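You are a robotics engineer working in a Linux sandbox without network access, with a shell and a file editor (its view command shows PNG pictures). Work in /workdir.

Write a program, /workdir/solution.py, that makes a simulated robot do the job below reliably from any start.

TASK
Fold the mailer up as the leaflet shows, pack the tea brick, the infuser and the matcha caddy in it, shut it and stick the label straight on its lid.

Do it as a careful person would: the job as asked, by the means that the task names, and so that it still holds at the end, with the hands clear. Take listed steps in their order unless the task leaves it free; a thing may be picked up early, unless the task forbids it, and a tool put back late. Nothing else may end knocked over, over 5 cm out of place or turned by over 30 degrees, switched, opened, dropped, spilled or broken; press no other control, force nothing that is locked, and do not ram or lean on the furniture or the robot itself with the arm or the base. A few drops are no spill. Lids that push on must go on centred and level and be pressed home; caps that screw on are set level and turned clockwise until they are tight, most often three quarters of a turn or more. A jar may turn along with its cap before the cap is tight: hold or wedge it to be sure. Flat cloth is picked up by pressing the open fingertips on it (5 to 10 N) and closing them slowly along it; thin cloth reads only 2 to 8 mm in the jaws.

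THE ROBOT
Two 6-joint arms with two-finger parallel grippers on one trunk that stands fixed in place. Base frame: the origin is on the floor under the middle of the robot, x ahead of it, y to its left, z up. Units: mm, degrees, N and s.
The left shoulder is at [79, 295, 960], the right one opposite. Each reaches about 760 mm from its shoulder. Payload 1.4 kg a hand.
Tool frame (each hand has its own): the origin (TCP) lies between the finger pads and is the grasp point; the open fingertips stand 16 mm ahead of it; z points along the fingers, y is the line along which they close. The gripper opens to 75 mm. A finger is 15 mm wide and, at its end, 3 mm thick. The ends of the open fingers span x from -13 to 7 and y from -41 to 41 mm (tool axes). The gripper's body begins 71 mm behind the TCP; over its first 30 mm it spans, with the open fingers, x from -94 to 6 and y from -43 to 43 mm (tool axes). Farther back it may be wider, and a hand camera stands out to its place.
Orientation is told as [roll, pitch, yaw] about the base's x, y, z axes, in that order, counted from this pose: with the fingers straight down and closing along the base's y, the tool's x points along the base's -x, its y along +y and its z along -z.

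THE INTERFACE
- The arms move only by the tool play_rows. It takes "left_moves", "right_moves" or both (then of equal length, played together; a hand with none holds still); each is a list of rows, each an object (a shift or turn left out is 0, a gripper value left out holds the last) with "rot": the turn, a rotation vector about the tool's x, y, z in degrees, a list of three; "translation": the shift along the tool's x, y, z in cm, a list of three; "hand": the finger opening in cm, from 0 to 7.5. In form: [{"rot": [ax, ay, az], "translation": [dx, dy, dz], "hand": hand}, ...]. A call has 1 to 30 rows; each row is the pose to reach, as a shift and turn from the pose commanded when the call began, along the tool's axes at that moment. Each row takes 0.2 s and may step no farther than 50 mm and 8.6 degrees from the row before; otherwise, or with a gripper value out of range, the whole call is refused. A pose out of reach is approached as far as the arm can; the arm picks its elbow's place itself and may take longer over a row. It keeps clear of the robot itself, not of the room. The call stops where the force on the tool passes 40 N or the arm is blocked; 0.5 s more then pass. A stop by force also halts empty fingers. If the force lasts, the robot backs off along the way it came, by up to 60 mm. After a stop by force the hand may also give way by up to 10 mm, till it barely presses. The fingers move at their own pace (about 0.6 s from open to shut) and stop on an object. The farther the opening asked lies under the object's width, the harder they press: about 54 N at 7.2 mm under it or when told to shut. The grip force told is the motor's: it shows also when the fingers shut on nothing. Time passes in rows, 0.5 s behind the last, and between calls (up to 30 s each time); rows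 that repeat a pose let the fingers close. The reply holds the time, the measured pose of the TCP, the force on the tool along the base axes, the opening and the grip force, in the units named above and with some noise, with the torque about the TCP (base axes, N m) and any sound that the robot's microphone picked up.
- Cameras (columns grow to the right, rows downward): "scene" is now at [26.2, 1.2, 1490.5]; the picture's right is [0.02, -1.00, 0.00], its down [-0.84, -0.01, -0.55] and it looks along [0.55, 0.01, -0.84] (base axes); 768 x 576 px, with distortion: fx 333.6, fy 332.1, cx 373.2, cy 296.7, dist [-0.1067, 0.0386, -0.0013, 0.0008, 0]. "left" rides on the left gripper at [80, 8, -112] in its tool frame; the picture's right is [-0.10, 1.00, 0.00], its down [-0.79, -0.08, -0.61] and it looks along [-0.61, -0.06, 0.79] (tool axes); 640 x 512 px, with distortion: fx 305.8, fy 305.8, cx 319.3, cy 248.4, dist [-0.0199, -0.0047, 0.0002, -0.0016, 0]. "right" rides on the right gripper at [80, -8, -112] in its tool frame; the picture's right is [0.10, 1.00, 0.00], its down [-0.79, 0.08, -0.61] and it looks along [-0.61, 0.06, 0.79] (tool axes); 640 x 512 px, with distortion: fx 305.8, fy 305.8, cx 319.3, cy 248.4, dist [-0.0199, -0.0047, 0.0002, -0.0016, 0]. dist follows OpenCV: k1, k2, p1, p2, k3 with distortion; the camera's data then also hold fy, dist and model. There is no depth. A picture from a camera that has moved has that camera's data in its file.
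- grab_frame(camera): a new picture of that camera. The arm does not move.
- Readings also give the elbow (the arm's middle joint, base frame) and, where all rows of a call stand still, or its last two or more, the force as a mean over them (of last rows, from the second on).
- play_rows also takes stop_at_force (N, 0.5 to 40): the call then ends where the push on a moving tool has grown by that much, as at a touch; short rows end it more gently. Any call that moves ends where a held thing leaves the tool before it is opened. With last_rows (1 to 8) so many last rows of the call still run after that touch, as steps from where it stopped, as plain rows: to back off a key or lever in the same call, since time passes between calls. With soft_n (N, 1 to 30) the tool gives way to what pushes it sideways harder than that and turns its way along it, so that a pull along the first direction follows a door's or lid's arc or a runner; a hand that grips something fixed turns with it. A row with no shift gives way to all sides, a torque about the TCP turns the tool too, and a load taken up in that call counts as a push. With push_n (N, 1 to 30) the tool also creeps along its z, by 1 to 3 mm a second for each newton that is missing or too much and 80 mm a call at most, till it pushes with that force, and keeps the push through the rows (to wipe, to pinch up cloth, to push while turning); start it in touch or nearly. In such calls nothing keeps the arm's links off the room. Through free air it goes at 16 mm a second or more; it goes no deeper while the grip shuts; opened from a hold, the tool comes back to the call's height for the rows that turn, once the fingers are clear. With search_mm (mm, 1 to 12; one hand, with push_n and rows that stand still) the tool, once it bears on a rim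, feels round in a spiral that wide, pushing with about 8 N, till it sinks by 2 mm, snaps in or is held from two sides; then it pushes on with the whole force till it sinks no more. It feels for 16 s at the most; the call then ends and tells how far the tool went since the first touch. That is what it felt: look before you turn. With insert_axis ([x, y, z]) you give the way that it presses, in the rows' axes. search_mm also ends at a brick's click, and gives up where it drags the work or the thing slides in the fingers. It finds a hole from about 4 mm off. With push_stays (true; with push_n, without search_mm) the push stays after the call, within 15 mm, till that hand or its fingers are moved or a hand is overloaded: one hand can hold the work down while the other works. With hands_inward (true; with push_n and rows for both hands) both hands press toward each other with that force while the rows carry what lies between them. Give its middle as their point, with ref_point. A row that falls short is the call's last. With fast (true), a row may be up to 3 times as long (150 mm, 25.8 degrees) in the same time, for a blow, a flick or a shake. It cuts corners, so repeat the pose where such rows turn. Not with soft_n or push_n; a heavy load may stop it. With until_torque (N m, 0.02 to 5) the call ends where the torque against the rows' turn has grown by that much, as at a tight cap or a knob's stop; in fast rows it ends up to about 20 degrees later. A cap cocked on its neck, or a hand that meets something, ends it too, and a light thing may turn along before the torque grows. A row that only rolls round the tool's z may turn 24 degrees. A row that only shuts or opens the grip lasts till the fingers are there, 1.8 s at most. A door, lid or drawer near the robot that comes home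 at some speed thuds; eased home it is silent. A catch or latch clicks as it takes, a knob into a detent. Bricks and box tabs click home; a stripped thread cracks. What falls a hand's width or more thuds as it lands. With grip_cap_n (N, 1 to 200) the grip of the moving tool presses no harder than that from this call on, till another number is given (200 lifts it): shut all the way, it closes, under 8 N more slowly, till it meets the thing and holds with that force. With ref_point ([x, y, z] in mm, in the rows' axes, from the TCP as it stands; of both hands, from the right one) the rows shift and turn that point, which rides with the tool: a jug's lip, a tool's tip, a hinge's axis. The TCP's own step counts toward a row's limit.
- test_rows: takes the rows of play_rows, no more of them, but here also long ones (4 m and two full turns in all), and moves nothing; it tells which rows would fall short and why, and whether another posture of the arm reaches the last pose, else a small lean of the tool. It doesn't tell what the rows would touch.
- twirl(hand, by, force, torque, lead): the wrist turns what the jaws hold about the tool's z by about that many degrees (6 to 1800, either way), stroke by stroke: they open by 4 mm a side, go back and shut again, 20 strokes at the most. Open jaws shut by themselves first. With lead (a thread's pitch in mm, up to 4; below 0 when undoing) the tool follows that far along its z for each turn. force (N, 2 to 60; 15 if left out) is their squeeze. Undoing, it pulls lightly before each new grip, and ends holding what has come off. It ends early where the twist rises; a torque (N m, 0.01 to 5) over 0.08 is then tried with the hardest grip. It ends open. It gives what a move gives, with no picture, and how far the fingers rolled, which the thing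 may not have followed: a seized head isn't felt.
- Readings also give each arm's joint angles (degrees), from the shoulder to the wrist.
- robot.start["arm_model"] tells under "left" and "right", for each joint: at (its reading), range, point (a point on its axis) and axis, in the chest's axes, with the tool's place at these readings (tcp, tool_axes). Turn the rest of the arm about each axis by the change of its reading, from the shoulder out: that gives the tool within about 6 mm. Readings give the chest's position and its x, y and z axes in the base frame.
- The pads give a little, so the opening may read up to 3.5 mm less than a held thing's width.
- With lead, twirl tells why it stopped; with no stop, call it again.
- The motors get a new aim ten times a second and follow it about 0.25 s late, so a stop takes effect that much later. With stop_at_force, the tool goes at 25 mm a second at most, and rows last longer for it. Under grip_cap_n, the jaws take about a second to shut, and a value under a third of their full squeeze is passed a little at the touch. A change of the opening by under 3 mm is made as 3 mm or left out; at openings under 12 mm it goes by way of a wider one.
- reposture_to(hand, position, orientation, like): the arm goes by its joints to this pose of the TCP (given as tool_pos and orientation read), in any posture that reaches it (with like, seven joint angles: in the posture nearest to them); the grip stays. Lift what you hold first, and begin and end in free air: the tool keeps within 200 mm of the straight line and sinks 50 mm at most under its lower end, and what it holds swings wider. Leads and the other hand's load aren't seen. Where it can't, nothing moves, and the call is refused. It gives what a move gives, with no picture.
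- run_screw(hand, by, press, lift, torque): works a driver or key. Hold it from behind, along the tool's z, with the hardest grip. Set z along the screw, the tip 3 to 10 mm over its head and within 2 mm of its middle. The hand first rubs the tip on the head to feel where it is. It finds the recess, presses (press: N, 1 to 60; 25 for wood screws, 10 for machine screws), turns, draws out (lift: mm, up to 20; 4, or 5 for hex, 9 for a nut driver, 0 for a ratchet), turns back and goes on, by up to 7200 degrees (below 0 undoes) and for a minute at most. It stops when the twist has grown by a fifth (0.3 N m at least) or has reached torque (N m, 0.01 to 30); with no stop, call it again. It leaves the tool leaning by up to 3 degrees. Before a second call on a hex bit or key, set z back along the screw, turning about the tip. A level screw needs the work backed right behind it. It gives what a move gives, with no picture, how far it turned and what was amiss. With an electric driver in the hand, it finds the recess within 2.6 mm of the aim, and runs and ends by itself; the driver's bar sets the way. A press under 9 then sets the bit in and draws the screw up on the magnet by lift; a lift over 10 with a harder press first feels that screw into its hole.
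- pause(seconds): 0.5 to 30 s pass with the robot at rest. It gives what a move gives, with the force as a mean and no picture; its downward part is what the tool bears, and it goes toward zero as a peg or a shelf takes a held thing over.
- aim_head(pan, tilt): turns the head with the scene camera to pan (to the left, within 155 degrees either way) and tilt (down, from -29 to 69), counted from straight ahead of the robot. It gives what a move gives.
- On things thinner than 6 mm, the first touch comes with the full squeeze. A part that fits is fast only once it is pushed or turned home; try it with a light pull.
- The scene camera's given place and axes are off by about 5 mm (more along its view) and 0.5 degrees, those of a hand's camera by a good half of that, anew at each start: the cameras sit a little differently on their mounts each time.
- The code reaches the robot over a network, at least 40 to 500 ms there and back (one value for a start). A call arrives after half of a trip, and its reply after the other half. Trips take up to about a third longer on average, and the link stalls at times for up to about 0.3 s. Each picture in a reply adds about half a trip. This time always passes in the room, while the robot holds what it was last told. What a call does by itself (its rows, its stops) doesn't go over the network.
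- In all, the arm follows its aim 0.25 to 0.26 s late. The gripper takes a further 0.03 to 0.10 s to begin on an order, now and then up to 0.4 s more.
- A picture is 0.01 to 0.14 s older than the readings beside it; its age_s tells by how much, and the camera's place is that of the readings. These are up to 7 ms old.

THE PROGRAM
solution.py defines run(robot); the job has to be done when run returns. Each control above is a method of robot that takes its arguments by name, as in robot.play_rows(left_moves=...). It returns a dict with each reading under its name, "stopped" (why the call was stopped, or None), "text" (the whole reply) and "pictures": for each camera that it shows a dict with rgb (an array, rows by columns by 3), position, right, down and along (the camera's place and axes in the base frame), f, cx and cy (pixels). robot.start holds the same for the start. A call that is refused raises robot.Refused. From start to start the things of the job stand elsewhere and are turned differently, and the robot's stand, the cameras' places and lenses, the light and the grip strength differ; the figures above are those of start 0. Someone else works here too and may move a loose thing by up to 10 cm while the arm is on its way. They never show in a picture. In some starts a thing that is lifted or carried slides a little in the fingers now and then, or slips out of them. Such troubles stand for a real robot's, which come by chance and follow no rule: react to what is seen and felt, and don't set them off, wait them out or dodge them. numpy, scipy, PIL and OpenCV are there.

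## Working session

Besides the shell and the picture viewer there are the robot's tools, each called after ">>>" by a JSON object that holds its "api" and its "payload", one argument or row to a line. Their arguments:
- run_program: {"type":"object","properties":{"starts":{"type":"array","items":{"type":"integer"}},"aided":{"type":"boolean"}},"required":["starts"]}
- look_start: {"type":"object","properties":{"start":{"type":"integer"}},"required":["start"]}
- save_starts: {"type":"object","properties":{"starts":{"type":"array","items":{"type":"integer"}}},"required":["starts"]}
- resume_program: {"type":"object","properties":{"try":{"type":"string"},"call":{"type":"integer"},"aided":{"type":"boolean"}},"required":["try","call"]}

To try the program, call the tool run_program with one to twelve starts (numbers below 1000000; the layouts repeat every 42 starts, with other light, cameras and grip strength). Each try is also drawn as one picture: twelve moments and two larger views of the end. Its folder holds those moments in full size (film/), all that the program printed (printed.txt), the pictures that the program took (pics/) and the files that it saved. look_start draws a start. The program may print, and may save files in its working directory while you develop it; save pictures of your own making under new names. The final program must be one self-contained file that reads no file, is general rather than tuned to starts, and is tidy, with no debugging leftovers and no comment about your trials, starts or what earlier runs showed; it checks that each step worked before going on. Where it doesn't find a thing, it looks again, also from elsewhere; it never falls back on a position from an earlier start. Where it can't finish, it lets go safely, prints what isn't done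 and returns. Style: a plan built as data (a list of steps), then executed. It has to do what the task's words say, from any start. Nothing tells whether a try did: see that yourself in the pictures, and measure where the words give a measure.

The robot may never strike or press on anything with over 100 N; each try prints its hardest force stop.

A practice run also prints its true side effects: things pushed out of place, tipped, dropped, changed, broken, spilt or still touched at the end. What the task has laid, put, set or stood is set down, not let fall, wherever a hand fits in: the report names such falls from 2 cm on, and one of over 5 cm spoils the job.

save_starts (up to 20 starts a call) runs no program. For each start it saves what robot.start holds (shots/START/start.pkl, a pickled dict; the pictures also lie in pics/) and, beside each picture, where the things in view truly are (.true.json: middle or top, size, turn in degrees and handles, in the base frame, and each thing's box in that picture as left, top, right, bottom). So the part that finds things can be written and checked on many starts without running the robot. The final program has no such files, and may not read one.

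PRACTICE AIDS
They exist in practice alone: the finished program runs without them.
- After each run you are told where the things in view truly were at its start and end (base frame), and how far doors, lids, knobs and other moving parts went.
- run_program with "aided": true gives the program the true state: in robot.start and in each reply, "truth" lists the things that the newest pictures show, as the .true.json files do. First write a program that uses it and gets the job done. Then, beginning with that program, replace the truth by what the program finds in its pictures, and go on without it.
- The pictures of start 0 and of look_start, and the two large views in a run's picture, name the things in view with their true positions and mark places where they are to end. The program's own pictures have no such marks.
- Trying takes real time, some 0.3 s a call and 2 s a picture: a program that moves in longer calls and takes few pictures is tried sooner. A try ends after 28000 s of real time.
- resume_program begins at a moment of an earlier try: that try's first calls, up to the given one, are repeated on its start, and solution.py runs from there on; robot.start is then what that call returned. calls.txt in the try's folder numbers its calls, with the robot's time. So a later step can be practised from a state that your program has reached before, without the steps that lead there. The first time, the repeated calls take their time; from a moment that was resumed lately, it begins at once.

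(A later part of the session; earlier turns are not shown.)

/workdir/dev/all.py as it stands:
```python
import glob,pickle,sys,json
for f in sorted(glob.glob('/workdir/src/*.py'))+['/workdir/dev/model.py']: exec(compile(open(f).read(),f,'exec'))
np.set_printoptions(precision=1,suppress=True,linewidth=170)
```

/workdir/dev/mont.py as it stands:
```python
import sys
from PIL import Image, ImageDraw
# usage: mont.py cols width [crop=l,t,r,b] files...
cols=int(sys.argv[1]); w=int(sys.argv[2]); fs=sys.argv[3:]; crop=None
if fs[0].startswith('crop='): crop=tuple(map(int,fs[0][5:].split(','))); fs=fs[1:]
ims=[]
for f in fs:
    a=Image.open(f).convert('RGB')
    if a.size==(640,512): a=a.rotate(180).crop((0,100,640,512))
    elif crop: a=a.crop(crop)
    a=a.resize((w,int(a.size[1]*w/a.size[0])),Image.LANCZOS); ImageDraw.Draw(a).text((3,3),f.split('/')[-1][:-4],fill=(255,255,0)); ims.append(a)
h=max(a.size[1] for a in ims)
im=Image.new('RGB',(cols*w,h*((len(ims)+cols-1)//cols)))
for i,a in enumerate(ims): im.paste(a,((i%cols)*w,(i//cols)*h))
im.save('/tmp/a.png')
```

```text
truly, parts that move: mailer front wall turns from 90 (shut) to 0 (open) degrees: 0 at the start, 0 to 136.8 on the way, 89.7 at the end; mailer left inner wall turns from 90 (shut) to 0 (open) degrees: 0 at the start, 0 to 110.5 on the way, 98.7 at the end; mailer left back ear turns from 90 (shut) to 0 (open) degrees: 0 at the start, -70.8 to 157.9 on the way, 89.5 at the end; mailer right front ear turns from 90 (shut) to 0 (open) degrees: -0 at the start, -3.6 to 154.9 on the way, 89.5 at the end; mailer right outer wall turns from 90 (shut) to 0 (open) degrees: -0 at the start, -0.1 to 90.4 on the way, 89.6 at the end; mailer left lid wing turns from 90 (shut) to 0 (open) degrees: 0 at the start,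 -0.9 to 25.7 on the way, 6.2 at the end; mailer back wall turns from 90 (shut) to 0 (open) degrees: -0 at the start, -0.5 to 160.2 on the way, 89.2 at the end; mailer left wall top turns from 90 (shut) to 0 (open) degrees: 0 at the start, 0 to 98.2 on the way, 80.4 at the end
Trouble trying to pack the infuser: the infuser cannot be made out from close by
Trouble trying to pack the infuser: the infuser cannot be made out from close by
Trouble trying to pack the infuser: the infuser cannot be made out from close by
Trouble trying to pack the infuser: the infuser cannot be made out from close by
Trouble trying to pack the infuser: the infuser cannot be made out from close by
Not done: pack the infuser; pack the matcha caddy; fold the right wing; fold the left wing; fold the tuck flap; lead the wings inside the walls; lead the tuck flap behind the front wall; press the lid home; stick the label on

start 132: the program ran to its end; ended at 760 s after 352 calls; force stops 0; side effects: none; picture: runs/114_start132/film.png
truly, at the start (base frame, mm): mailer middle [332.0, 151.0, 741.0], turned -96.0 degrees; tea brick middle [434.0, 441.0, 755.0], turned -90.0 degrees; mailer inside top [336.0, 151.0, 743.0], turned -96.0 degrees; infuser middle [517.0, 439.0, 757.0], turned -94.0 degrees; matcha caddy middle [355.0, 456.0, 757.0], turned -94.0 degrees; label middle [355.0, -217.0, 815.0], turned -95.0 degrees; mailer right front ear middle [239.0, 46.0, 741.0], turned to -0.0 degrees (shut 90.0, open 0.0); mailer right outer wall middle [319.0, 31.0, 741.0], turned to -0.0 degrees (shut 90.0, open 0.0); mailer right wall top middle [316.0, 0.0, 741.0], turned to 0.0 degrees (shut 90.0, open 0.0); mailer right inner wall middle [313.0, -30.0, 741.0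], turned to 0.0 degrees (shut 90.0, open 0.0); mailer front wall middle [249.0, 160.0, 741.0], turned to 0.0 degrees (shut 90.0, open 0.0); mailer right back ear middle [401.0, 29.0, 741.0], turned to 0.0 degrees (shut 90.0, open 0.0); mailer back wall middle [414.0, 143.0, 741.0], turned to -0.0 degrees (shut 90.0, open 0.0); mailer left inner wall middle [350.0, 332.0, 741.0], turned to 0.0 degrees (shut 90.0, open 0.0); mailer left wall top middle [347.0, 302.0, 741.0], turned to 0.0 degrees (shut 90.0, open 0.0); mailer left front ear middle [262.0, 273.0, 741.0], turned to -0.0 degrees (shut 90.0, open 0.0)
truly, at the end (base frame, mm): mailer middle [394.0, 43.0, 741.0], turned -90.0 degrees; label middle [394.0, 25.0, 796.0], turned -90.0 degrees; label feeder middle [395.0, -220.0, 777.0], turned -95.0 degrees; mailer left wall top middle [393.0, 134.0, 797.0], turned to 80.7 degrees (shut 90.0, open 0.0); mailer right wall top middle [395.0, -47.0, 797.0], turned to 80.7 degrees (shut 90.0, open 0.0); mailer left outer wall middle [393.0, 137.0, 769.0], turned to 89.6 degrees (shut 90.0, open 0.0); mailer right outer wall middle [395.0, -50.0, 769.0], turned to 89.6 degrees (shut 90.0, open 0.0); mailer left inner wall middle [393.0, 130.0, 771.0], turned to 98.5 degrees (shut 90.0, open 0.0); mailer right inner wall middle [395.0, -43.0, 771.0], turned to 98.4 degrees (shut 90.0, open 0.0); mailer lid middle [395.0, 43.0, 794.0], turned to 91.5 degrees (shut 90.0, open 0.0); mailer back wall middle [449.0, 44.0, 769.0], turned to 91.0 degrees (shut 90.0, open 0.0); order tray middle [439.0, 445.0, 744.0], turned -94.0 degrees; mailer front wall middle [338.0, 43.0, 769.0], turned to 89.4 degrees (shut 90.0, open 0.0); mailer leaflet middle [776.0, 78.0,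 873.0], turned -93.0 degrees
truly, parts that move: mailer right front ear turns from 90 (shut) to 0 (open) degrees: -0 at the start, -5.9 to 153.8 on the way, 89.5 at the end; mailer right outer wall turns from 90 (shut) to 0 (open) degrees: -0 at the start, -0.1 to 90 on the way, 89.6 at the end; mailer right wall top turns from 90 (shut) to 0 (open) degrees: 0 at the start, 0 to 98.4 on the way, 80.7 at the end; mailer right inner wall turns from 90 (shut) to 0 (open) degrees: 0 at the start, 0 to 109.4 on the way, 98.4 at the end; mailer front wall turns from 90 (shut) to 0 (open) degrees: 0 at the start, 0 to 138.4 on the way, 89.4 at the end; mailer right back ear turns from 90 (shut) to 0 (open) degrees: 0 at the start, -71.2 to 155.5 on the way, 89.5 at the end; mailer back wall turns from 90 (shut) to 0 (open) degrees: -0 at the start, -0.8 to 160.3 on the way, 91 at the end; mailer left inner wall turns from 90 (shut) to 0 (open) degrees: 0 at the start, 0 to 105.5 on the way, 98.5 at the end
The mailer is packed, shut and labelled.

start 134: the program ran to its end; ended at 715 s after 351 calls; force stops 0; side effects: none; picture: runs/114_start134/film.png
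truly, at the start (base frame, mm): mailer middle [405.0, 66.0, 741.0], turned -75.0 degrees; tea brick middle [509.0, 441.0, 755.0], turned 99.0 degrees; mailer inside top [409.0, 67.0, 743.0], turned -75.0 degrees; infuser middle [427.0, 430.0, 757.0], turned 95.0 degrees; matcha caddy middle [590.0, 438.0, 757.0], turned 95.0 degrees; label middle [457.0, -222.0, 815.0], turned -74.0 degrees; label feeder middle [496.0, -211.0, 777.0], turned -74.0 degrees; mailer right inner wall middle [453.0, -110.0, 741.0], turned to 0.0 degrees (shut 90.0, open 0.0); mailer right front ear middle [357.0, -66.0, 741.0], turned to -0.0 degrees (shut 90.0, open 0.0); mailer right wall top middle [445.0, -81.0, 741.0], turned to 0.0 degrees (shut 90.0, open 0.0); mailer right outer wall middle [437.0, -51.0, 741.0], turned to -0.0 degrees (shut 90.0, open 0.0); order tray middle [505.0, 436.0, 744.0], turned 95.0 degrees; mailer left inner wall middle [357.0, 241.0, 741.0], turned to 0.0 degrees (shut 90.0, open 0.0); mailer left wall top middle [365.0, 212.0, 741.0], turned to 0.0 degrees (shut 90.0, open 0.0)
truly, at the end (base frame, mm): mailer middle [385.0, 65.0, 741.0], turned -89.0 degrees; label middle [385.0, 45.0, 796.0], turned -89.0 degrees; mailer left wall top middle [383.0, 155.0, 797.0], turned to 81.6 degrees (shut 90.0, open 0.0); mailer right wall top middle [386.0, -25.0, 797.0], turned to 81.0 degrees (shut 90.0, open 0.0); mailer left outer wall middle [383.0, 159.0, 769.0], turned to 89.5 degrees (shut 90.0, open 0.0); mailer left inner wall middle [383.0, 152.0, 770.0], turned to 97.5 degrees (shut 90.0, open 0.0); mailer right outer wall middle [386.0, -28.0, 769.0], turned to 89.6 degrees (shut 90.0, open 0.0); label feeder middle [496.0, -211.0, 777.0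], turned -74.0 degrees; mailer right inner wall middle [386.0, -21.0, 771.0], turned to 98.2 degrees (shut 90.0, open 0.0); mailer lid middle [385.0, 65.0, 794.0], turned to 91.5 degrees (shut 90.0, open 0.0); mailer back wall middle [440.0, 66.0, 769.0], turned to 91.0 degrees (shut 90.0, open 0.0); mailer front wall middle [329.0, 64.0, 769.0], turned to 89.4 degrees (shut 90.0, open 0.0); order tray middle [505.0, 436.0, 744.0], turned 95.0 degrees
truly, parts that move: mailer right inner wall turns from 90 (shut) to 0 (open) degrees: 0 at the start, 0 to 111.4 on the way, 98.2 at the end; mailer right front ear turns from 90 (shut) to 0 (open) degrees: -0 at the start, -6.3 to 154.3 on the way, 89.5 at the end; mailer right wall top turns from 90 (shut) to 0 (open) degrees: 0 at the start, 0 to 98.3 on the way, 81 at the end; mailer right outer wall turns from 90 (shut) to 0 (open) degrees: -0 at the start, -0.1 to 90 on the way, 89.6 at the end; mailer left inner wall turns from 90 (shut) to 0 (open) degrees: 0 at the start, 0 to 108.5 on the way, 97.5 at the end; mailer left wall top turns from 90 (shut) to 0 (open) degrees: 0 at the start, 0 to 98.2 on the way, 81.6 at the end; mailer left outer wall turns from 90 (shut) to 0 (open) degrees: -0 at the start, -0 to 89.9 on the way, 89.5 at the end; mailer left front ear turns from 90 (shut) to 0 (open) degrees: -0 at the start, -6.3 to 155 on the way, 89.5 at the end
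The mailer is packed, shut and labelled.

start 136: the program ran to its end; ended at 764 s after 367 calls; force stops 0; side effects: none; picture: runs/114_start136/film.png
truly, at the start (base frame, mm): mailer middle [396.0, -19.0, 741.0], turned -105.0 degrees; tea brick middle [434.0, 379.0, 755.0], turned -179.0 degrees; mailer inside top [400.0, -20.0, 743.0], turned -105.0 degrees; infuser middle [434.0, 296.0, 757.0], turned 177.0 degrees; matcha caddy middle [447.0, 459.0, 757.0], turned 177.0 degrees; label middle [397.0, -332.0, 815.0], turned -65.0 degrees; label feeder middle [434.0, -315.0, 777.0], turned -65.0 degrees; order tray middle [438.0, 374.0, 744.0], turned 177.0 degrees; mailer left front ear middle [346.0, 112.0, 741.0], turned to -0.0 degrees (shut 90.0, open 0.0); mailer left inner wall middle [442.0, 157.0, 741.0], turned to 0.0 degrees (shut 90.0, open 0.0); mailer left wall top middle [434.0, 128.0, 741.0], turned to 0.0 degrees (shut 90.0, open 0.0); mailer left outer wall middle [426.0, 98.0, 741.0], turned to -0.0 degrees (shut 90.0, open 0.0); mailer right inner wall middle [350.0, -196.0, 741.0], turned to 0.0 degrees (shut 90.0, open 0.0); mailer right wall top middle [358.0, -166.0, 741.0], turned to 0.0 degrees (shut 90.0, open 0.0); mailer front wall middle [316.0, 1.0, 741.0], turned to 0.0 degrees (shut 90.0, open 0.0); mailer right outer wall middle [366.0, -136.0, 741.0], turned to -0.0 degrees (shut 90.0, open 0.0)
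truly, at the end (base frame, mm): mailer middle [395.0, 31.0, 741.0], turned -91.0 degrees; label middle [396.0, 10.0, 796.0], turned -92.0 degrees; mailer left wall top middle [397.0, 121.0, 797.0], turned to 81.5 degrees (shut 90.0, open 0.0); mailer right wall top middle [393.0, -59.0, 797.0], turned to 80.4 degrees (shut 90.0, open 0.0); mailer left outer wall middle [397.0, 125.0, 769.0], turned to 89.6 degrees (shut 90.0, open 0.0); mailer left inner wall middle [397.0, 118.0, 771.0], turned to 97.7 degrees (shut 90.0, open 0.0); mailer right outer wall middle [393.0, -62.0, 769.0], turned to 89.6 degrees (shut 90.0, open 0.0); mailer right inner wall middle [393.0, -55.0, 771.0], turned to 98.7 degrees (shut 90.0, open 0.0); label feeder middle [434.0, -315.0, 777.0], turned -65.0 degrees; order tray middle [438.0, 374.0, 744.0], turned 177.0 degrees; mailer lid middle [396.0, 31.0, 794.0], turned to 91.5 degrees (shut 90.0, open 0.0); mailer front wall middle [339.0, 32.0, 769.0], turned to 89.4 degrees (shut 90.0, open 0.0); mailer back wall middle [450.0, 30.0, 769.0], turned to 91.0 degrees (shut 90.0, open 0.0)
truly, parts that move: mailer left front ear turns from 90 (shut) to 0 (open) degrees: -0 at the start, -9.5 to 154.1 on the way, 89.5 at the end; mailer left inner wall turns from 90 (shut) to 0 (open) degrees: 0 at the start, 0 to 106.6 on the way, 97.7 at the end; mailer left wall top turns from 90 (shut) to 0 (open) degrees: 0 at the start, 0 to 98.1 on the way, 81.5 at the end; mailer left outer wall turns from 90 (shut) to 0 (open) degrees: -0 at the start, -0 to 90 on the way, 89.6 at the end; mailer right inner wall turns from 90 (shut) to 0 (open) degrees: 0 at the start, 0 to 110.5 on the way, 98.7 at the end; mailer right wall top turns from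 90 (shut) to 0 (open) degrees: 0 at the start, 0 to 98.4 on the way, 80.4 at the end; mailer front wall turns from 90 (shut) to 0 (open) degrees: 0 at the start, 0 to 139.4 on the way, 89.4 at the end; mailer right outer wall turns from 90 (shut) to 0 (open) degrees: -0 at the start, -0.1 to 90.3 on the way, 89.6 at the end
Trouble trying to prise the front wall off the table: stopped in row 12 (left hand): the held thing left the tool; the commanded pose is now the measured one
The mailer is packed, shut and labelled.

start 138: the program ran to its end; ended at 817 s after 386 calls; force stops 0; side effects: none; picture: runs/114_start138/film.png
truly, at the start (base frame, mm): mailer middle [367.0, 49.0, 741.0], turned -62.0 degrees; tea brick middle [468.0, 413.0, 755.0], turned 77.0 degrees; mailer inside top [371.0, 51.0, 743.0], turned -62.0 degrees; infuser middle [387.0, 435.0, 757.0], turned 73.0 degrees; matcha caddy middle [541.0, 381.0, 757.0], turned 73.0 degrees; label middle [388.0, -299.0, 815.0], turned -86.0 degrees; mailer front wall middle [294.0, 10.0, 741.0], turned to 0.0 degrees (shut 90.0, open 0.0); mailer right front ear middle [348.0, -90.0, 741.0], turned to -0.0 degrees (shut 90.0, open 0.0); mailer left front ear middle [241.0, 111.0, 741.0], turned to -0.0 degrees (shut 90.0, open 0.0); mailer right outer wall middle [424.0, -58.0, 741.0], turned to -0.0 degrees (shut 90.0, open 0.0); mailer left outer wall middle [310.0, 156.0, 741.0], turned to -0.0 degrees (shut 90.0, open 0.0); mailer right wall top middle [438.0, -85.0, 741.0], turned to 0.0 degrees (shut 90.0, open 0.0); mailer back wall middle [441.0, 88.0, 741.0], turned to -0.0 degrees (shut 90.0, open 0.0); mailer left wall top middle [296.0, 183.0, 741.0], turned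 to 0.0 degrees (shut 90.0, open 0.0); mailer right inner wall middle [452.0, -112.0, 741.0], turned to 0.0 degrees (shut 90.0, open 0.0); mailer right back ear middle [493.0, -14.0, 741.0], turned to 0.0 degrees (shut 90.0, open 0.0)
truly, at the end (base frame, mm): mailer middle [388.0, 23.0, 741.0], turned -89.0 degrees; label middle [391.0, 2.0, 796.0], turned -89.0 degrees; mailer left wall top middle [387.0, 114.0, 797.0], turned to 80.9 degrees (shut 90.0, open 0.0); mailer right wall top middle [390.0, -67.0, 797.0], turned to 79.8 degrees (shut 90.0, open 0.0); label feeder middle [428.0, -296.0, 777.0], turned -86.0 degrees; mailer left outer wall middle [386.0, 117.0, 769.0], turned to 89.6 degrees (shut 90.0, open 0.0); mailer left inner wall middle [387.0, 110.0, 771.0], turned to 98.3 degrees (shut 90.0, open 0.0); mailer right outer wall middle [390.0, -70.0, 769.0], turned to 89.6 degrees (shut 90.0, open 0.0); mailer right inner wall middle [390.0, -63.0, 771.0], turned to 99.3 degrees (shut 90.0, open 0.0); mailer lid middle [389.0, 23.0, 794.0], turned to 91.5 degrees (shut 90.0, open 0.0); mailer back wall middle [443.0, 24.0, 769.0], turned to 91.0 degrees (shut 90.0, open 0.0); order tray middle [462.0, 411.0, 744.0], turned 73.0 degrees; mailer front wall middle [333.0, 22.0, 769.0], turned to 89.4 degrees (shut 90.0, open 0.0); mailer leaflet middle [770.0, 97.0, 873.0], turned -95.0 degrees
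truly, parts that move: mailer front wall turns from 90 (shut) to 0 (open) degrees: 0 at the start, 0 to 137 on the way, 89.4 at the end; mailer right front ear turns from 90 (shut) to 0 (open) degrees: -0 at the start, -4.6 to 155.1 on the way, 89.5 at the end; mailer left front ear turns from 90 (shut) to 0 (open) degrees: -0 at the start, -4.6 to 153.5 on the way, 89.5 at the end; mailer right outer wall turns from 90 (shut) to 0 (open) degrees: -0 at the start, -0.1 to 90.4 on the way, 89.6 at the end; mailer left outer wall turns from 90 (shut) to 0 (open) degrees: -0 at the start, -0 to 90 on the way, 89.6 at the end; mailer right wall top turns from 90 (shut) to 0 (open) degrees: 0 at the start, 0 to 98.3 on the way, 79.8 at the end; mailer back wall turns from 90 (shut) to 0 (open) degrees: -0 at the start, -1 to 160.9 on the way, 91 at the end; mailer left wall top turns from 90 (shut) to 0 (open) degrees: 0 at the start, 0 to 98 on the way, 80.9 at the end
The mailer is packed, shut and labelled.

start 140: the program ran to its end; ended at 778 s after 355 calls; force stops 0; side effects: none; picture: runs/114_start140/film.png
truly, at the start (base frame, mm): mailer middle [350.0, -131.0, 741.0], turned -89.0 degrees; tea brick middle [367.0, 269.0, 755.0], turned -49.0 degrees; mailer inside top [354.0, -131.0, 743.0], turned -89.0 degrees; infuser middle [431.0, 322.0, 757.0], turned -53.0 degrees; matcha caddy middle [298.0, 228.0, 757.0], turned -53.0 degrees; label middle [356.0, -416.0, 815.0], turned -95.0 degrees; mailer front wall middle [267.0, -132.0, 741.0], turned to 0.0 degrees (shut 90.0, open 0.0); order tray middle [369.0, 275.0, 744.0], turned -53.0 degrees; mailer right front ear middle [269.0, -246.0, 741.0], turned to -0.0 degrees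 (shut 90.0, open 0.0); mailer left inner wall middle [348.0, 51.0, 741.0], turned to 0.0 degrees (shut 90.0, open 0.0); mailer right outer wall middle [351.0, -252.0, 741.0], turned to -0.0 degrees (shut 90.0, open 0.0); mailer left front ear middle [267.0, -18.0, 741.0], turned to -0.0 degrees (shut 90.0, open 0.0); mailer back wall middle [433.0, -130.0, 741.0], turned to -0.0 degrees (shut 90.0, open 0.0); mailer left outer wall middle [348.0, -10.0, 741.0], turned to -0.0 degrees (shut 90.0, open 0.0); mailer left wall top middle [348.0, 21.0, 741.0], turned to 0.0 degrees (shut 90.0, open 0.0); mailer right wall top middle [351.0, -283.0, 741.0], turned to 0.0 degrees (shut 90.0, open 0.0)
truly, at the end (base frame, mm): mailer middle [390.0, 24.0, 741.0], turned -89.0 degrees; label middle [393.0, 4.0, 796.0], turned -89.0 degrees; mailer left wall top middle [388.0, 114.0, 797.0], turned to 80.7 degrees (shut 90.0, open 0.0); mailer right wall top middle [392.0, -66.0, 797.0], turned to 81.0 degrees (shut 90.0, open 0.0); order tray middle [369.0, 275.0, 744.0], turned -53.0 degrees; mailer left outer wall middle [388.0, 118.0, 769.0], turned to 89.6 degrees (shut 90.0, open 0.0); mailer right outer wall middle [393.0, -69.0, 769.0], turned to 89.6 degrees (shut 90.0, open 0.0); mailer left inner wall middle [388.0, 111.0, 771.0], turned to 98.4 degrees (shut 90.0, open 0.0); mailer right inner wall middle [392.0, -62.0, 771.0], turned to 98.2 degrees (shut 90.0, open 0.0); mailer lid middle [391.0, 24.0, 794.0], turned to 91.5 degrees (shut 90.0, open 0.0); mailer back wall middle [445.0, 26.0, 769.0], turned to 91.0 degrees (shut 90.0, open 0.0); mailer front wall middle [334.0, 23.0, 769.0], turned to 89.4 degrees (shut 90.0, open 0.0); label feeder middle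 [396.0, -419.0, 777.0], turned -95.0 degrees; mailer leaflet middle [774.0, -130.0, 873.0], turned -90.0 degrees
truly, parts that move: mailer front wall turns from 90 (shut) to 0 (open) degrees: 0 at the start, 0 to 137.5 on the way, 89.4 at the end; mailer right front ear turns from 90 (shut) to 0 (open) degrees: -0 at the start, -6.2 to 153.8 on the way, 89.5 at the end; mailer left inner wall turns from 90 (shut) to 0 (open) degrees: 0 at the start, 0 to 111.4 on the way, 98.4 at the end; mailer right outer wall turns from 90 (shut) to 0 (open) degrees: -0 at the start, -0.1 to 90 on the way, 89.6 at the end; mailer left front ear turns from 90 (shut) to 0 (open) degrees: -0 at the start, -6.2 to 153.8 on the way, 89.5 at the end; mailer back wall turns from 90 (shut) to 0 (open) degrees: -0 at the start, -0.7 to 159.8 on the way, 91 at the end; mailer left outer wall turns from 90 (shut) to 0 (open) degrees: -0 at the start, -0 to 90 on the way, 89.6 at the end; mailer left wall top turns from 90 (shut) to 0 (open) degrees: 0 at the start, 0 to 97.8 on the way, 80.7 at the end
Trouble trying to prise the front wall off the table: stopped in row 11 (left hand): the held thing left the tool; the commanded pose is now the measured one
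The mailer is packed, shut and labelled.

start 142: the program ran to its end; ended at 730 s after 365 calls; force stops 0; side effects: none; picture: runs/114_start142/film.png
truly, at the start (base frame, mm): mailer middle [342.0, 9.0, 741.0], turned -108.0 degrees; tea brick middle [396.0, 303.0, 755.0], turned -76.0 degrees; mailer inside top [346.0, 8.0, 743.0], turned -108.0 degrees; infuser middle [477.0, 321.0, 757.0], turned -80.0 degrees; matcha caddy middle [315.0, 299.0, 757.0], turned -80.0 degrees; label middle [403.0, -376.0, 815.0], turned -63.0 degrees; label feeder middle [438.0, -358.0, 777.0], turned -63.0 degrees; mailer left front ear middle [300.0, 143.0, 741.0], turned to -0.0 degrees (shut 90.0, open 0.0); mailer left inner wall middle [399.0, 182.0, 741.0], turned to 0.0 degrees (shut 90.0, open 0.0); mailer left wall top middle [390.0, 153.0, 741.0], turned to 0.0 degrees (shut 90.0, open 0.0); order tray middle [400.0, 308.0, 744.0], turned -80.0 degrees; mailer left outer wall middle [380.0, 124.0, 741.0], turned to -0.0 degrees (shut 90.0, open 0.0); mailer right inner wall middle [285.0, -164.0, 741.0], turned to 0.0 degrees (shut 90.0, open 0.0); mailer left back ear middle [455.0, 92.0, 741.0], turned to 0.0 degrees (shut 90.0, open 0.0); mailer front wall middle [264.0, 35.0, 741.0], turned to 0.0 degrees (shut 90.0, open 0.0); mailer right wall top middle [294.0, -135.0, 741.0], turned to 0.0 degrees (shut 90.0, open 0.0)
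truly, at the end (base frame, mm): mailer middle [400.0, 25.0, 741.0], turned -89.0 degrees; label middle [405.0, 5.0, 796.0], turned -88.0 degrees; mailer left wall top middle [400.0, 115.0, 797.0], turned to 80.3 degrees (shut 90.0, open 0.0); mailer right wall top middle [401.0, -65.0, 797.0], turned to 81.2 degrees (shut 90.0, open 0.0); mailer left outer wall middle [400.0, 119.0, 769.0], turned to 89.6 degrees (shut 90.0, open 0.0); order tray middle [400.0, 308.0, 744.0], turned -80.0 degrees; mailer left inner wall middle [400.0, 111.0, 771.0], turned to 98.8 degrees (shut 90.0, open 0.0); mailer right outer wall middle [401.0, -68.0, 769.0], turned to 89.6 degrees (shut 90.0, open 0.0); mailer right inner wall middle [401.0, -61.0, 771.0], turned to 98.0 degrees (shut 90.0, open 0.0); label feeder middle [438.0, -358.0, 777.0], turned -63.0 degrees; mailer lid middle [401.0, 25.0, 794.0], turned to 91.5 degrees (shut 90.0, open 0.0); mailer back wall middle [455.0, 26.0, 769.0], turned to 91.0 degrees (shut 90.0, open 0.0); mailer front wall middle [345.0, 25.0, 769.0], turned to 89.4 degrees (shut 90.0, open 0.0); mailer leaflet middle [789.0, 9.0, 873.0], turned -96.0 degrees
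truly, parts that move: mailer left front ear turns from 90 (shut) to 0 (open) degrees: -0 at the start, -3.8 to 154.3 on the way, 89.5 at the end; mailer left inner wall turns from 90 (shut) to 0 (open) degrees: 0 at the start, 0 to 112.4 on the way, 98.8 at the end; mailer left wall top turns from 90 (shut) to 0 (open) degrees: 0 at the start, 0 to 98.1 on the way, 80.3 at the end; mailer left outer wall turns from 90 (shut) to 0 (open) degrees: -0 at the start, -0 to 90.1 on the way, 89.6 at the end; mailer right inner wall turns from 90 (shut) to 0 (open) degrees: 0 at the start, 0 to 106.1 on the way, 98 at the end; mailer left back ear turns from 90 (shut) to 0 (open) degrees: 0 at the start, -73 to 157.2 on the way, 89.5 at the end; mailer front wall turns from 90 (shut) to 0 (open) degrees: 0 at the start, 0 to 136.7 on the way, 89.4 at the end; mailer right wall top turns from 90 (shut) to 0 (open) degrees: 0 at the start, 0 to 98.4 on the way, 81.2 at the end
The mailer is packed, shut and labelled.
```

```bash
cd /workdir; cat src/bc_things.py; cat dev/rebuild.py; ls runs/114_start129/pics | tail -75 | tr '\n' ' '; echo; ls runs/114_start109/pics | tail -60 | tr '\n' ' '
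```

```text
# ---------------------------------------------------------------- seeing the other things

TRAY_FLOOR, FEEDER_TOP = 746.0, 815.0


def block(length, width, height):
    return np.array([(a * length / 2, b * width / 2, z) for a in (-1, 1) for b in (-1, 1) for z in (0, height)])


def drum(width, height):
    return np.array([(cos(a) * width / 2, sin(a) * width / 2, z) for a in range(0, 360, 15) for z in (0, height)])


def disc(width):
    return cv2.getStructuringElement(cv2.MORPH_ELLIPSE, (2 * int(width / 2) + 1,) * 2)


def closed(image, width):
    return cv2.morphologyEx(np.float32(image), cv2.MORPH_CLOSE, disc(width))


def filled(mask, width):
    """Joins the parts of a mask that lie near each other, and fills each group's hull."""
    mask = np.uint8(closed(mask, width))
    for contour in cv2.findContours(mask, cv2.RETR_EXTERNAL, cv2.CHAIN_APPROX_SIMPLE)[0]:
        cv2.fillConvexPoly(mask, cv2.convexHull(contour), 1)
    return mask


def votes(mask, rgb):
    """+1 on the thing, -1 on what is light beside it, 0 where something dark may hide it."""
    return np.where(mask, 1, np.where(rgb[..., 0] > 0.45 * np.percentile(rgb[..., 0], 90), -1, 0))


def card_votes(rgb, step):
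    return votes(card_colours(rgb)[2], rgb)


def red_votes(rgb, step):
    red, green, blue = cv2.split(rgb)
    return votes(filled((red > 1.2 * green + 8) & (green - blue < 0.2 * (red - blue)), 20 / step), rgb)


def green_votes(rgb, step):
    red, green, blue = cv2.split(rgb)
    return votes(filled((green > 1.08 * red + 2) & (green > 1.15 * blue + 4), 10 / step), rgb)


def steel_votes(rgb, step):
    """Steel is what is grey, yet no part of the wide, evenly lit table or tray."""
    light = rgb.mean(2)
    black = ndimage.binary_opening(light < 0.3 * np.percentile(light, 90), disc(14 / step))
    grey = ~black & (np.ptp(rgb, axis=2) < 0.2 * light + 5)
    patches, _ = ndimage.label(grey & (light > 0.88 * ndimage.grey_closing(light, int(55 / step))))
    ground = (patches > 0) & (np.bincount(patches.ravel())[patches] * step**2 > 3000)
    others = (red_votes(rgb, step) > 0) | (green_votes(rgb, step) > 0)
    return np.where(black, 0, 2 * closed(grey & ~ground & ~others, 8 / step) - 1)


def paper_votes(rgb, step):
    blue = closed(rgb[..., 2], 9 / step)
    return np.where(blue > 0, np.clip(8 * (blue / np.percentile(blue, 97) - 0.66), -1, 1), 0)


# name: its shape, how it looks, how far it may be turned before it looks the same
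THINGS = {"tea brick": (block(76, 46, 19), red_votes, 90), "infuser": (drum(44, 23), steel_votes, 0),
          "matcha caddy": (drum(55, 22), green_votes, 0), "label": (block(86, 58, 0), paper_votes, 90)}
SEARCH_MIDDLES = {name: (420, -320, FEEDER_TOP) if name == "label" else (460, 370, TRAY_FLOOR) for name in THINGS}
FEEDER = block(118, 120, TABLE - FEEDER_TOP) + 40 * X


def chart(picture, middle, half, step):
    """The picture as seen from above, on a level square grid; rows go along x."""
    ticks = step * np.arange(-half, half + 1)
    pixels = picture.project(middle + np.stack(np.meshgrid(ticks, ticks, [0], indexing="ij"), -1)[:, :, 0])
    return cv2.remap(picture.rgb, np.float32(pixels), None, cv2.INTER_LINEAR)


def seek(picture, parts, looks, pose, reach, twist, step):
    """Slides and turns a thing of convex parts to where it fits best. Returns that pose and a score of up to 1."""
    eye, middle = picture.pose[:3, 3], carry(pose, np.vstack(parts).mean(0))

    def cast(pose):
        rays = [carry(pose, part) - eye for part in parts]
        return [(eye + ray * (middle[2] - eye[2]) / np.minimum(ray[:, 2:], -1) - middle)[:, 1::-1] / step for ray in rays]

    half, spare = int(np.linalg.norm(np.vstack(cast(pose)), axis=1).max() + 20 / step), int(reach / step)
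    ground = np.float32(looks(chart(picture, middle, half + spare, step), step))
    fits = []
    for yaw in np.linspace(-twist, twist, 21 if twist else 1):
        turned, inside = pose @ frame(axes=turn(Z * yaw)), np.zeros((2 * half + 1,) * 2, np.float32)
        for corners in cast(turned):
            cv2.fillConvexPoly(inside, cv2.convexHull(np.int32(16 * (corners + half))), 1, shift=4)
        stamp = 2 * inside - cv2.dilate(inside, disc(20 / step))
        _, score, _, (column, row) = cv2.minMaxLoc(cv2.matchTemplate(ground, stamp / np.abs(stamp).sum(), cv2.TM_CCORR))
        fits.append((frame(step * vec(row - spare, column - spare, 0)) @ turned, score))
    return max(fits, key=lambda fit: fit[1])


def seek_thing(picture, name, pose, reach):
    shape, looks, twist = THINGS[name]
    pose, _ = seek(picture, [shape], looks, pose, reach, twist, 2.5)
    return seek(picture, [shape], looks, pose, 16, twist / 10, 0.8)


def seek_mailer(picture, box, folds):
    parts = [carry(panel_pose(name, folds), np.c_[outline, np.full(len(outline), CARD)])
             for name, (*_, outline) in PANELS.items()]
    box, _ = seek(picture, parts, card_votes, box, 220, 60, 5)
    return seek(picture, parts, card_votes, box, 30, 10, 2.5)


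def table_depth(picture):
    """From where to where along x the table is free: its front edge, and the leaflet's foot under its brown drawings."""
    rgb, ticks = chart(picture, vec(550, 0, TABLE), 100, 4), np.arange(150, 951, 4)
    blue = np.percentile(rgb[..., 2], 70, axis=1)
    labels, _ = ndimage.label(closed(card_colours(rgb)[2], 5))
    drawings = (labels > 0) & (labels != 1 + np.bincount(labels.ravel())[1:].argmax())
    behind = ticks[(drawings.sum(1) > 8) & (ticks > 550)]
    return ticks[np.argmax(blue > 0.75 * np.median(blue))], min(behind, default=950) - 35
# rebuilds the calibration of an unaided run from its pictures: rebuild.py run t  -> runs/run/state_0.pkl
exec(open('/workdir/dev/data.py').read())
run=sys.argv[1]; d=f'/workdir/runs/{run}'
fs=[f for f in sorted(glob.glob(d+'/pics/*.png'),key=lambda f:int(f.split('/')[-1].split('_')[0])) if '/000_' not in f]
S=pickle.load(open(f"/workdir/shots/{run.split('start')[1]}/start.pkl",'rb'))
M={h:inverse(Hand(h,S).reading)@Picture(S['pictures'][h]).pose for h in HANDS}
class Replay:
    Refused=KeyError; start=S
    def reply(s,**k):
        r=dict(S,text='',stopped=None)
        for h in HANDS:
            p=pic(next(f for f in fs if f.endswith(h+'.png'))).pose@inverse(M[h])
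            r[h+'_tool_pos']=(p@frame(-TIP*Z))[:3,3]; r[h+'_orientation']=Rotation.from_matrix(p[:3,:3]@FINGERS_DOWN).as_euler('xyz',degrees=True)
        return r
    play_rows=aim_head=reposture_to=reply
    def grab_frame(s,camera):
        f=fs.pop(0); assert f.endswith(camera+'.png'),(f,camera); m=json.load(open(f[:-4]+'.json')); m['rgb']=np.array(Image.open(f).convert('RGB')); return dict(pictures={camera:m})
g=Rig(Replay()); j=Job(g)
for st in PLAN[:4]: print(st[0],carry_out(j,*st))
for h,H in g.hands.items(): print(h,H.error,H.misfits)
pickle.dump(dict(n=0,t=float(sys.argv[2]),hands={h:H.__dict__ for h,H in g.hands.items()},all={},rig=dict(tints=g.tints,head_error=g.head_error),job={k:v for k,v in j.__dict__.items() if k not in('rig','hands')}),open(d+'/state_0.pkl','wb'))
264_left.png 266_scene.json 266_scene.png 268_left.json 268_left.png 270_scene.json 270_scene.png 278_scene.json 278_scene.png 279_left.json 279_left.png 280_right.json 280_right.png 281_scene.json 281_scene.png 283_left.json 283_left.png 285_scene.json 285_scene.png 287_left.json 287_left.png 289_scene.json 289_scene.png 291_left.json 291_left.png 293_scene.json 293_scene.png 301_scene.json 301_scene.png 302_left.json 302_left.png 303_right.json 303_right.png 304_scene.json 304_scene.png 306_left.json 306_left.png 308_scene.json 308_scene.png 310_left.json 310_left.png 312_scene.json 312_scene.png 314_left.json 314_left.png 316_scene.json 316_scene.png 324_scene.json 324_scene.png 325_left.json 325_left.png 326_right.json 326_right.png 327_scene.json 327_scene.png 329_left.json 329_left.png 331_scene.json 331_scene.png 333_left.json 333_left.png 335_scene.json 335_scene.png 337_left.json 337_left.png 339_scene.json 339_scene.png 347_scene.json 347_scene.png 348_left.json 348_left.png 349_right.json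 349_right.png 350_scene.json 350_scene.png 
282_left.json 282_left.png 283_right.json 283_right.png 284_scene.json 284_scene.png 286_left.json 286_left.png 305_scene.json 305_scene.png 306_left.json 306_left.png 307_right.json 307_right.png 308_scene.json 308_scene.png 310_left.json 310_left.png 329_scene.json 329_scene.png 330_left.json 330_left.png 331_right.json 331_right.png 332_scene.json 332_scene.png 334_left.json 334_left.png 336_scene.json 336_scene.png 338_left.json 338_left.png 357_scene.json 357_scene.png 358_left.json 358_left.png 359_right.json 359_right.png 360_scene.json 360_scene.png 362_left.json 362_left.png 381_scene.json 381_scene.png 382_left.json 382_left.png 383_right.json 383_right.png 384_scene.json 384_scene.png 386_left.json 386_left.png 405_scene.json 405_scene.png 406_left.json 406_left.png 407_right.json 407_right.png 408_scene.json 408_scene.png 
```

>>> {"api": "save_starts", "payload": {
  "starts": [106,109,129]
}}

```text
shots/106: start.pkl, pics/000_scene.true.json, pics/000_right.true.json, pics/000_left.true.json
shots/109: start.pkl, pics/000_scene.true.json, pics/000_right.true.json, pics/000_left.true.json
shots/129: start.pkl, pics/000_scene.true.json, pics/000_right.true.json, pics/000_left.true.json
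```

```bash
cd /workdir && cat dev/data.py; cat src/b_camera.py | sed -n 1,75p; P=runs/114_start129/pics; python3 dev/mont.py 2 640 $P/283_left.png $P/285_scene.png $P/287_left.png $P/333_left.png
```

```text
exec(open('/workdir/dev/all.py').read())
import os,time
from PIL import Image
NAMES={'front':'front wall','back':'back wall','lid':'lid','tuck':'tuck flap',**{f'{s} {a}':f'{s} {b}' for s in HANDS for a,b in (('front ear','front ear'),('back ear','back ear'),('outer','outer wall'),('top','wall top'),('inner','inner wall'),('wing','lid wing'))}}
def spot(x,y,yaw): return frame((x,y,TABLE),turn(Z*yaw))
def pic(f):
    d=json.load(open(f[:-4]+'.json')); d['rgb']=np.array(Image.open(f).convert('RGB')); p=Picture(d); p.file=f; p.cam=f[:-4].split('_')[-1]; return p
def groups(run):
    """yields (call, pictures, box, folds, hands) at each saved state"""
    d=f'/workdir/runs/{run}'; calls={int(l.split()[0]):l.split()[3] for l in open(d+'/calls.txt') if l[0].isdigit()}
    fs=sorted(glob.glob(d+'/pics/*.png'),key=lambda f:int(f.split('/')[-1].split('_')[0])); G=[n for n,c in calls.items() if c=='grab_frame']
    M=dict(zip(G[::-1],fs[::-1]))
    for n in sorted(M):
        if not os.path.exists(f'{d}/state_{n}.pkl'): continue
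        S=pickle.load(open(f'{d}/state_{n}.pkl','rb')); A=S['all']; P={}; k=n; H={}
        for h in HANDS: H[h]=Hand.__new__(Hand); H[h].__dict__.update(S['hands'][h])
        while k in M:
            p=pic(M[k]); k-=1
            if p.cam in H: p.pose=H[p.cam].camera
            P.setdefault(p.cam,p)
        m=A['mailer']
        if m['tilt']<2: yield n,P,spot(*m['centre'][:2],m['yaw']+90),{k:A['mailer '+v]['now'] for k,v in NAMES.items() if 'mailer '+v in A},H
def draw(p,cam,box,folds,name,zoom=1):
    v=p.placed(cam); im=cv2.resize(p.rgb,None,fx=zoom,fy=zoom,interpolation=cv2.INTER_CUBIC)
    for px,c in ((p.outline[0],(0,255,0)),(silhouette(v,panel_poses(box,folds))[1],(255,0,0))):
        px=np.round((px[p.shows(px,1)]+.5)*zoom-.5).astype(int); im[px[:,1],px[:,0]]=c
    Image.fromarray(im).save(name)
def looks(run):
    d=f'/workdir/runs/{run}'; L=pickle.load(open(d+'/looks.pkl','rb'))
    fs=sorted(glob.glob(d+'/pics/*.png'),key=lambda f:int(f.split('/')[-1].split('_')[0]))[-len(L):]
    for l,f in zip(L,fs):
        assert f.endswith(l['cam']+'.png'); l['file']=f
        A=l['all']
        if 'mailer' in A: m=A['mailer']; l['tbox']=spot(*m['centre'][:2],m['yaw']+90); l['tfolds']={k:A['mailer '+v]['now'] for k,v in NAMES.items() if 'mailer '+v in A}
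    return L
def lpic(l):
    p=pic(l['file']); p.rgb/=l['tint']; p.pose=l['pose']; return p
def lhand(l):
    H=Hand.__new__(Hand); H.__dict__.update(l['hand']); return H


# ---------------------------------------------------------------- pictures


class Picture:
    """A picture with its camera; pose holds the camera's right, down and along axes."""

    def __init__(self, data):
        axes = Rotation.from_matrix(np.column_stack([data["right"], data["down"], data["along"]])).as_matrix()
        self.pose = frame(data["position"], axes)
        self.focal = vec(data["f"], data.get("fy", data["f"]))
        self.centre = vec(data["cx"], data["cy"])
        self.dist = np.array(data.get("dist", np.zeros(5)), float)
        self.rgb = np.float32(data["rgb"])

    def outline(self):
        return card_outline(self)

    def placed(self, pose):
        other = copy.copy(self)
        other.pose = pose
        return other

    def project(self, points):
        local = (np.asarray(points, float) - self.pose[:3, 3]) @ self.pose[:3, :3]
        depth = np.maximum(local[..., 2], 1)
        x, y = local[..., 0] / depth, local[..., 1] / depth
        k1, k2, p1, p2, k3 = self.dist
        r = np.minimum(x * x + y * y, 3)
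        a, b = np.clip(x, -2, 2), np.clip(y, -2, 2)
        bent = [x * k + 2 * p1 * a * b + p2 * (r + 2 * a * a), y * k + p1 * (r + 2 * b * b) + 2 * p2 * a * b]
        return np.stack(bent, -1) * self.focal + self.centre

    def shows(self, pixels, border=5):
        return ((pixels > border) & (pixels < vec(*self.rgb.shape[1::-1]) - 1 - border)).all(-1)


def sample(image, pixels):
    return ndimage.map_coordinates(image, [pixels[..., 1], pixels[..., 0]], order=1, mode="nearest")


def table_tint(picture):
    """The colour in which the camera shows the grey table."""
    pixels = picture.project(np.mgrid[350:640:10, -520:530:10, TABLE:TABLE + 1].reshape(3, -1).T)
    columns, rows = np.int32(pixels[picture.shows(pixels)]).T
    colours = picture.rgb[rows, columns]
    light = colours.mean(1)
    grey = (np.ptp(colours, axis=1) < 0.25 * light) & (light > 0.6 * np.percentile(light, 90)) & (colours.max(1) < 250)
    tint = np.median(np.vstack([colours[grey], np.ones(3)]), 0)
    return tint / tint.mean()


def card_colours(rgb):
    """Brightness, warmth and the mask of brown card."""
    red, green, blue = cv2.split(cv2.GaussianBlur(rgb.astype(np.float32), (0, 0), 0.7))
    light = (red + green + blue) / 3
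    warm = red - blue
    mask = (warm > 0.17 * (light + 25)) & (light > 22) & (green > blue + 0.3 * warm) & (green < red)
    return light, warm, mask.astype(np.uint8)


def card_outline(picture):
    """Places and outward normals of the edges between card and what is light behind it."""
    light, warm, mask = card_colours(picture.rgb)
    _, labels, stats, _ = cv2.connectedComponentsWithStats(cv2.morphologyEx(mask, cv2.MORPH_OPEN, np.ones((3, 3))))
    mask = (stats[:, cv2.CC_STAT_AREA] > 150)[labels] & (labels > 0)
    contours = cv2.findContours(mask.astype(np.uint8), cv2.RETR_LIST, cv2.CHAIN_APPROX_NONE)[0]
    pixels = np.vstack([np.zeros((0, 2))] + [contour[:, 0] for contour in contours if len(contour) > 15])
    pixels = pixels[picture.shows(pixels)]
    soft = cv2.GaussianBlur(warm, (0, 0), 1.4)
    normals = unit(1e-6 - np.c_[tuple(sample(cv2.Sobel(soft, cv2.CV_32F, *way), pixels) for way in ((1, 0), (0, 1)))])
    steps = np.arange(-3.5, 3.6, 0.5)
```

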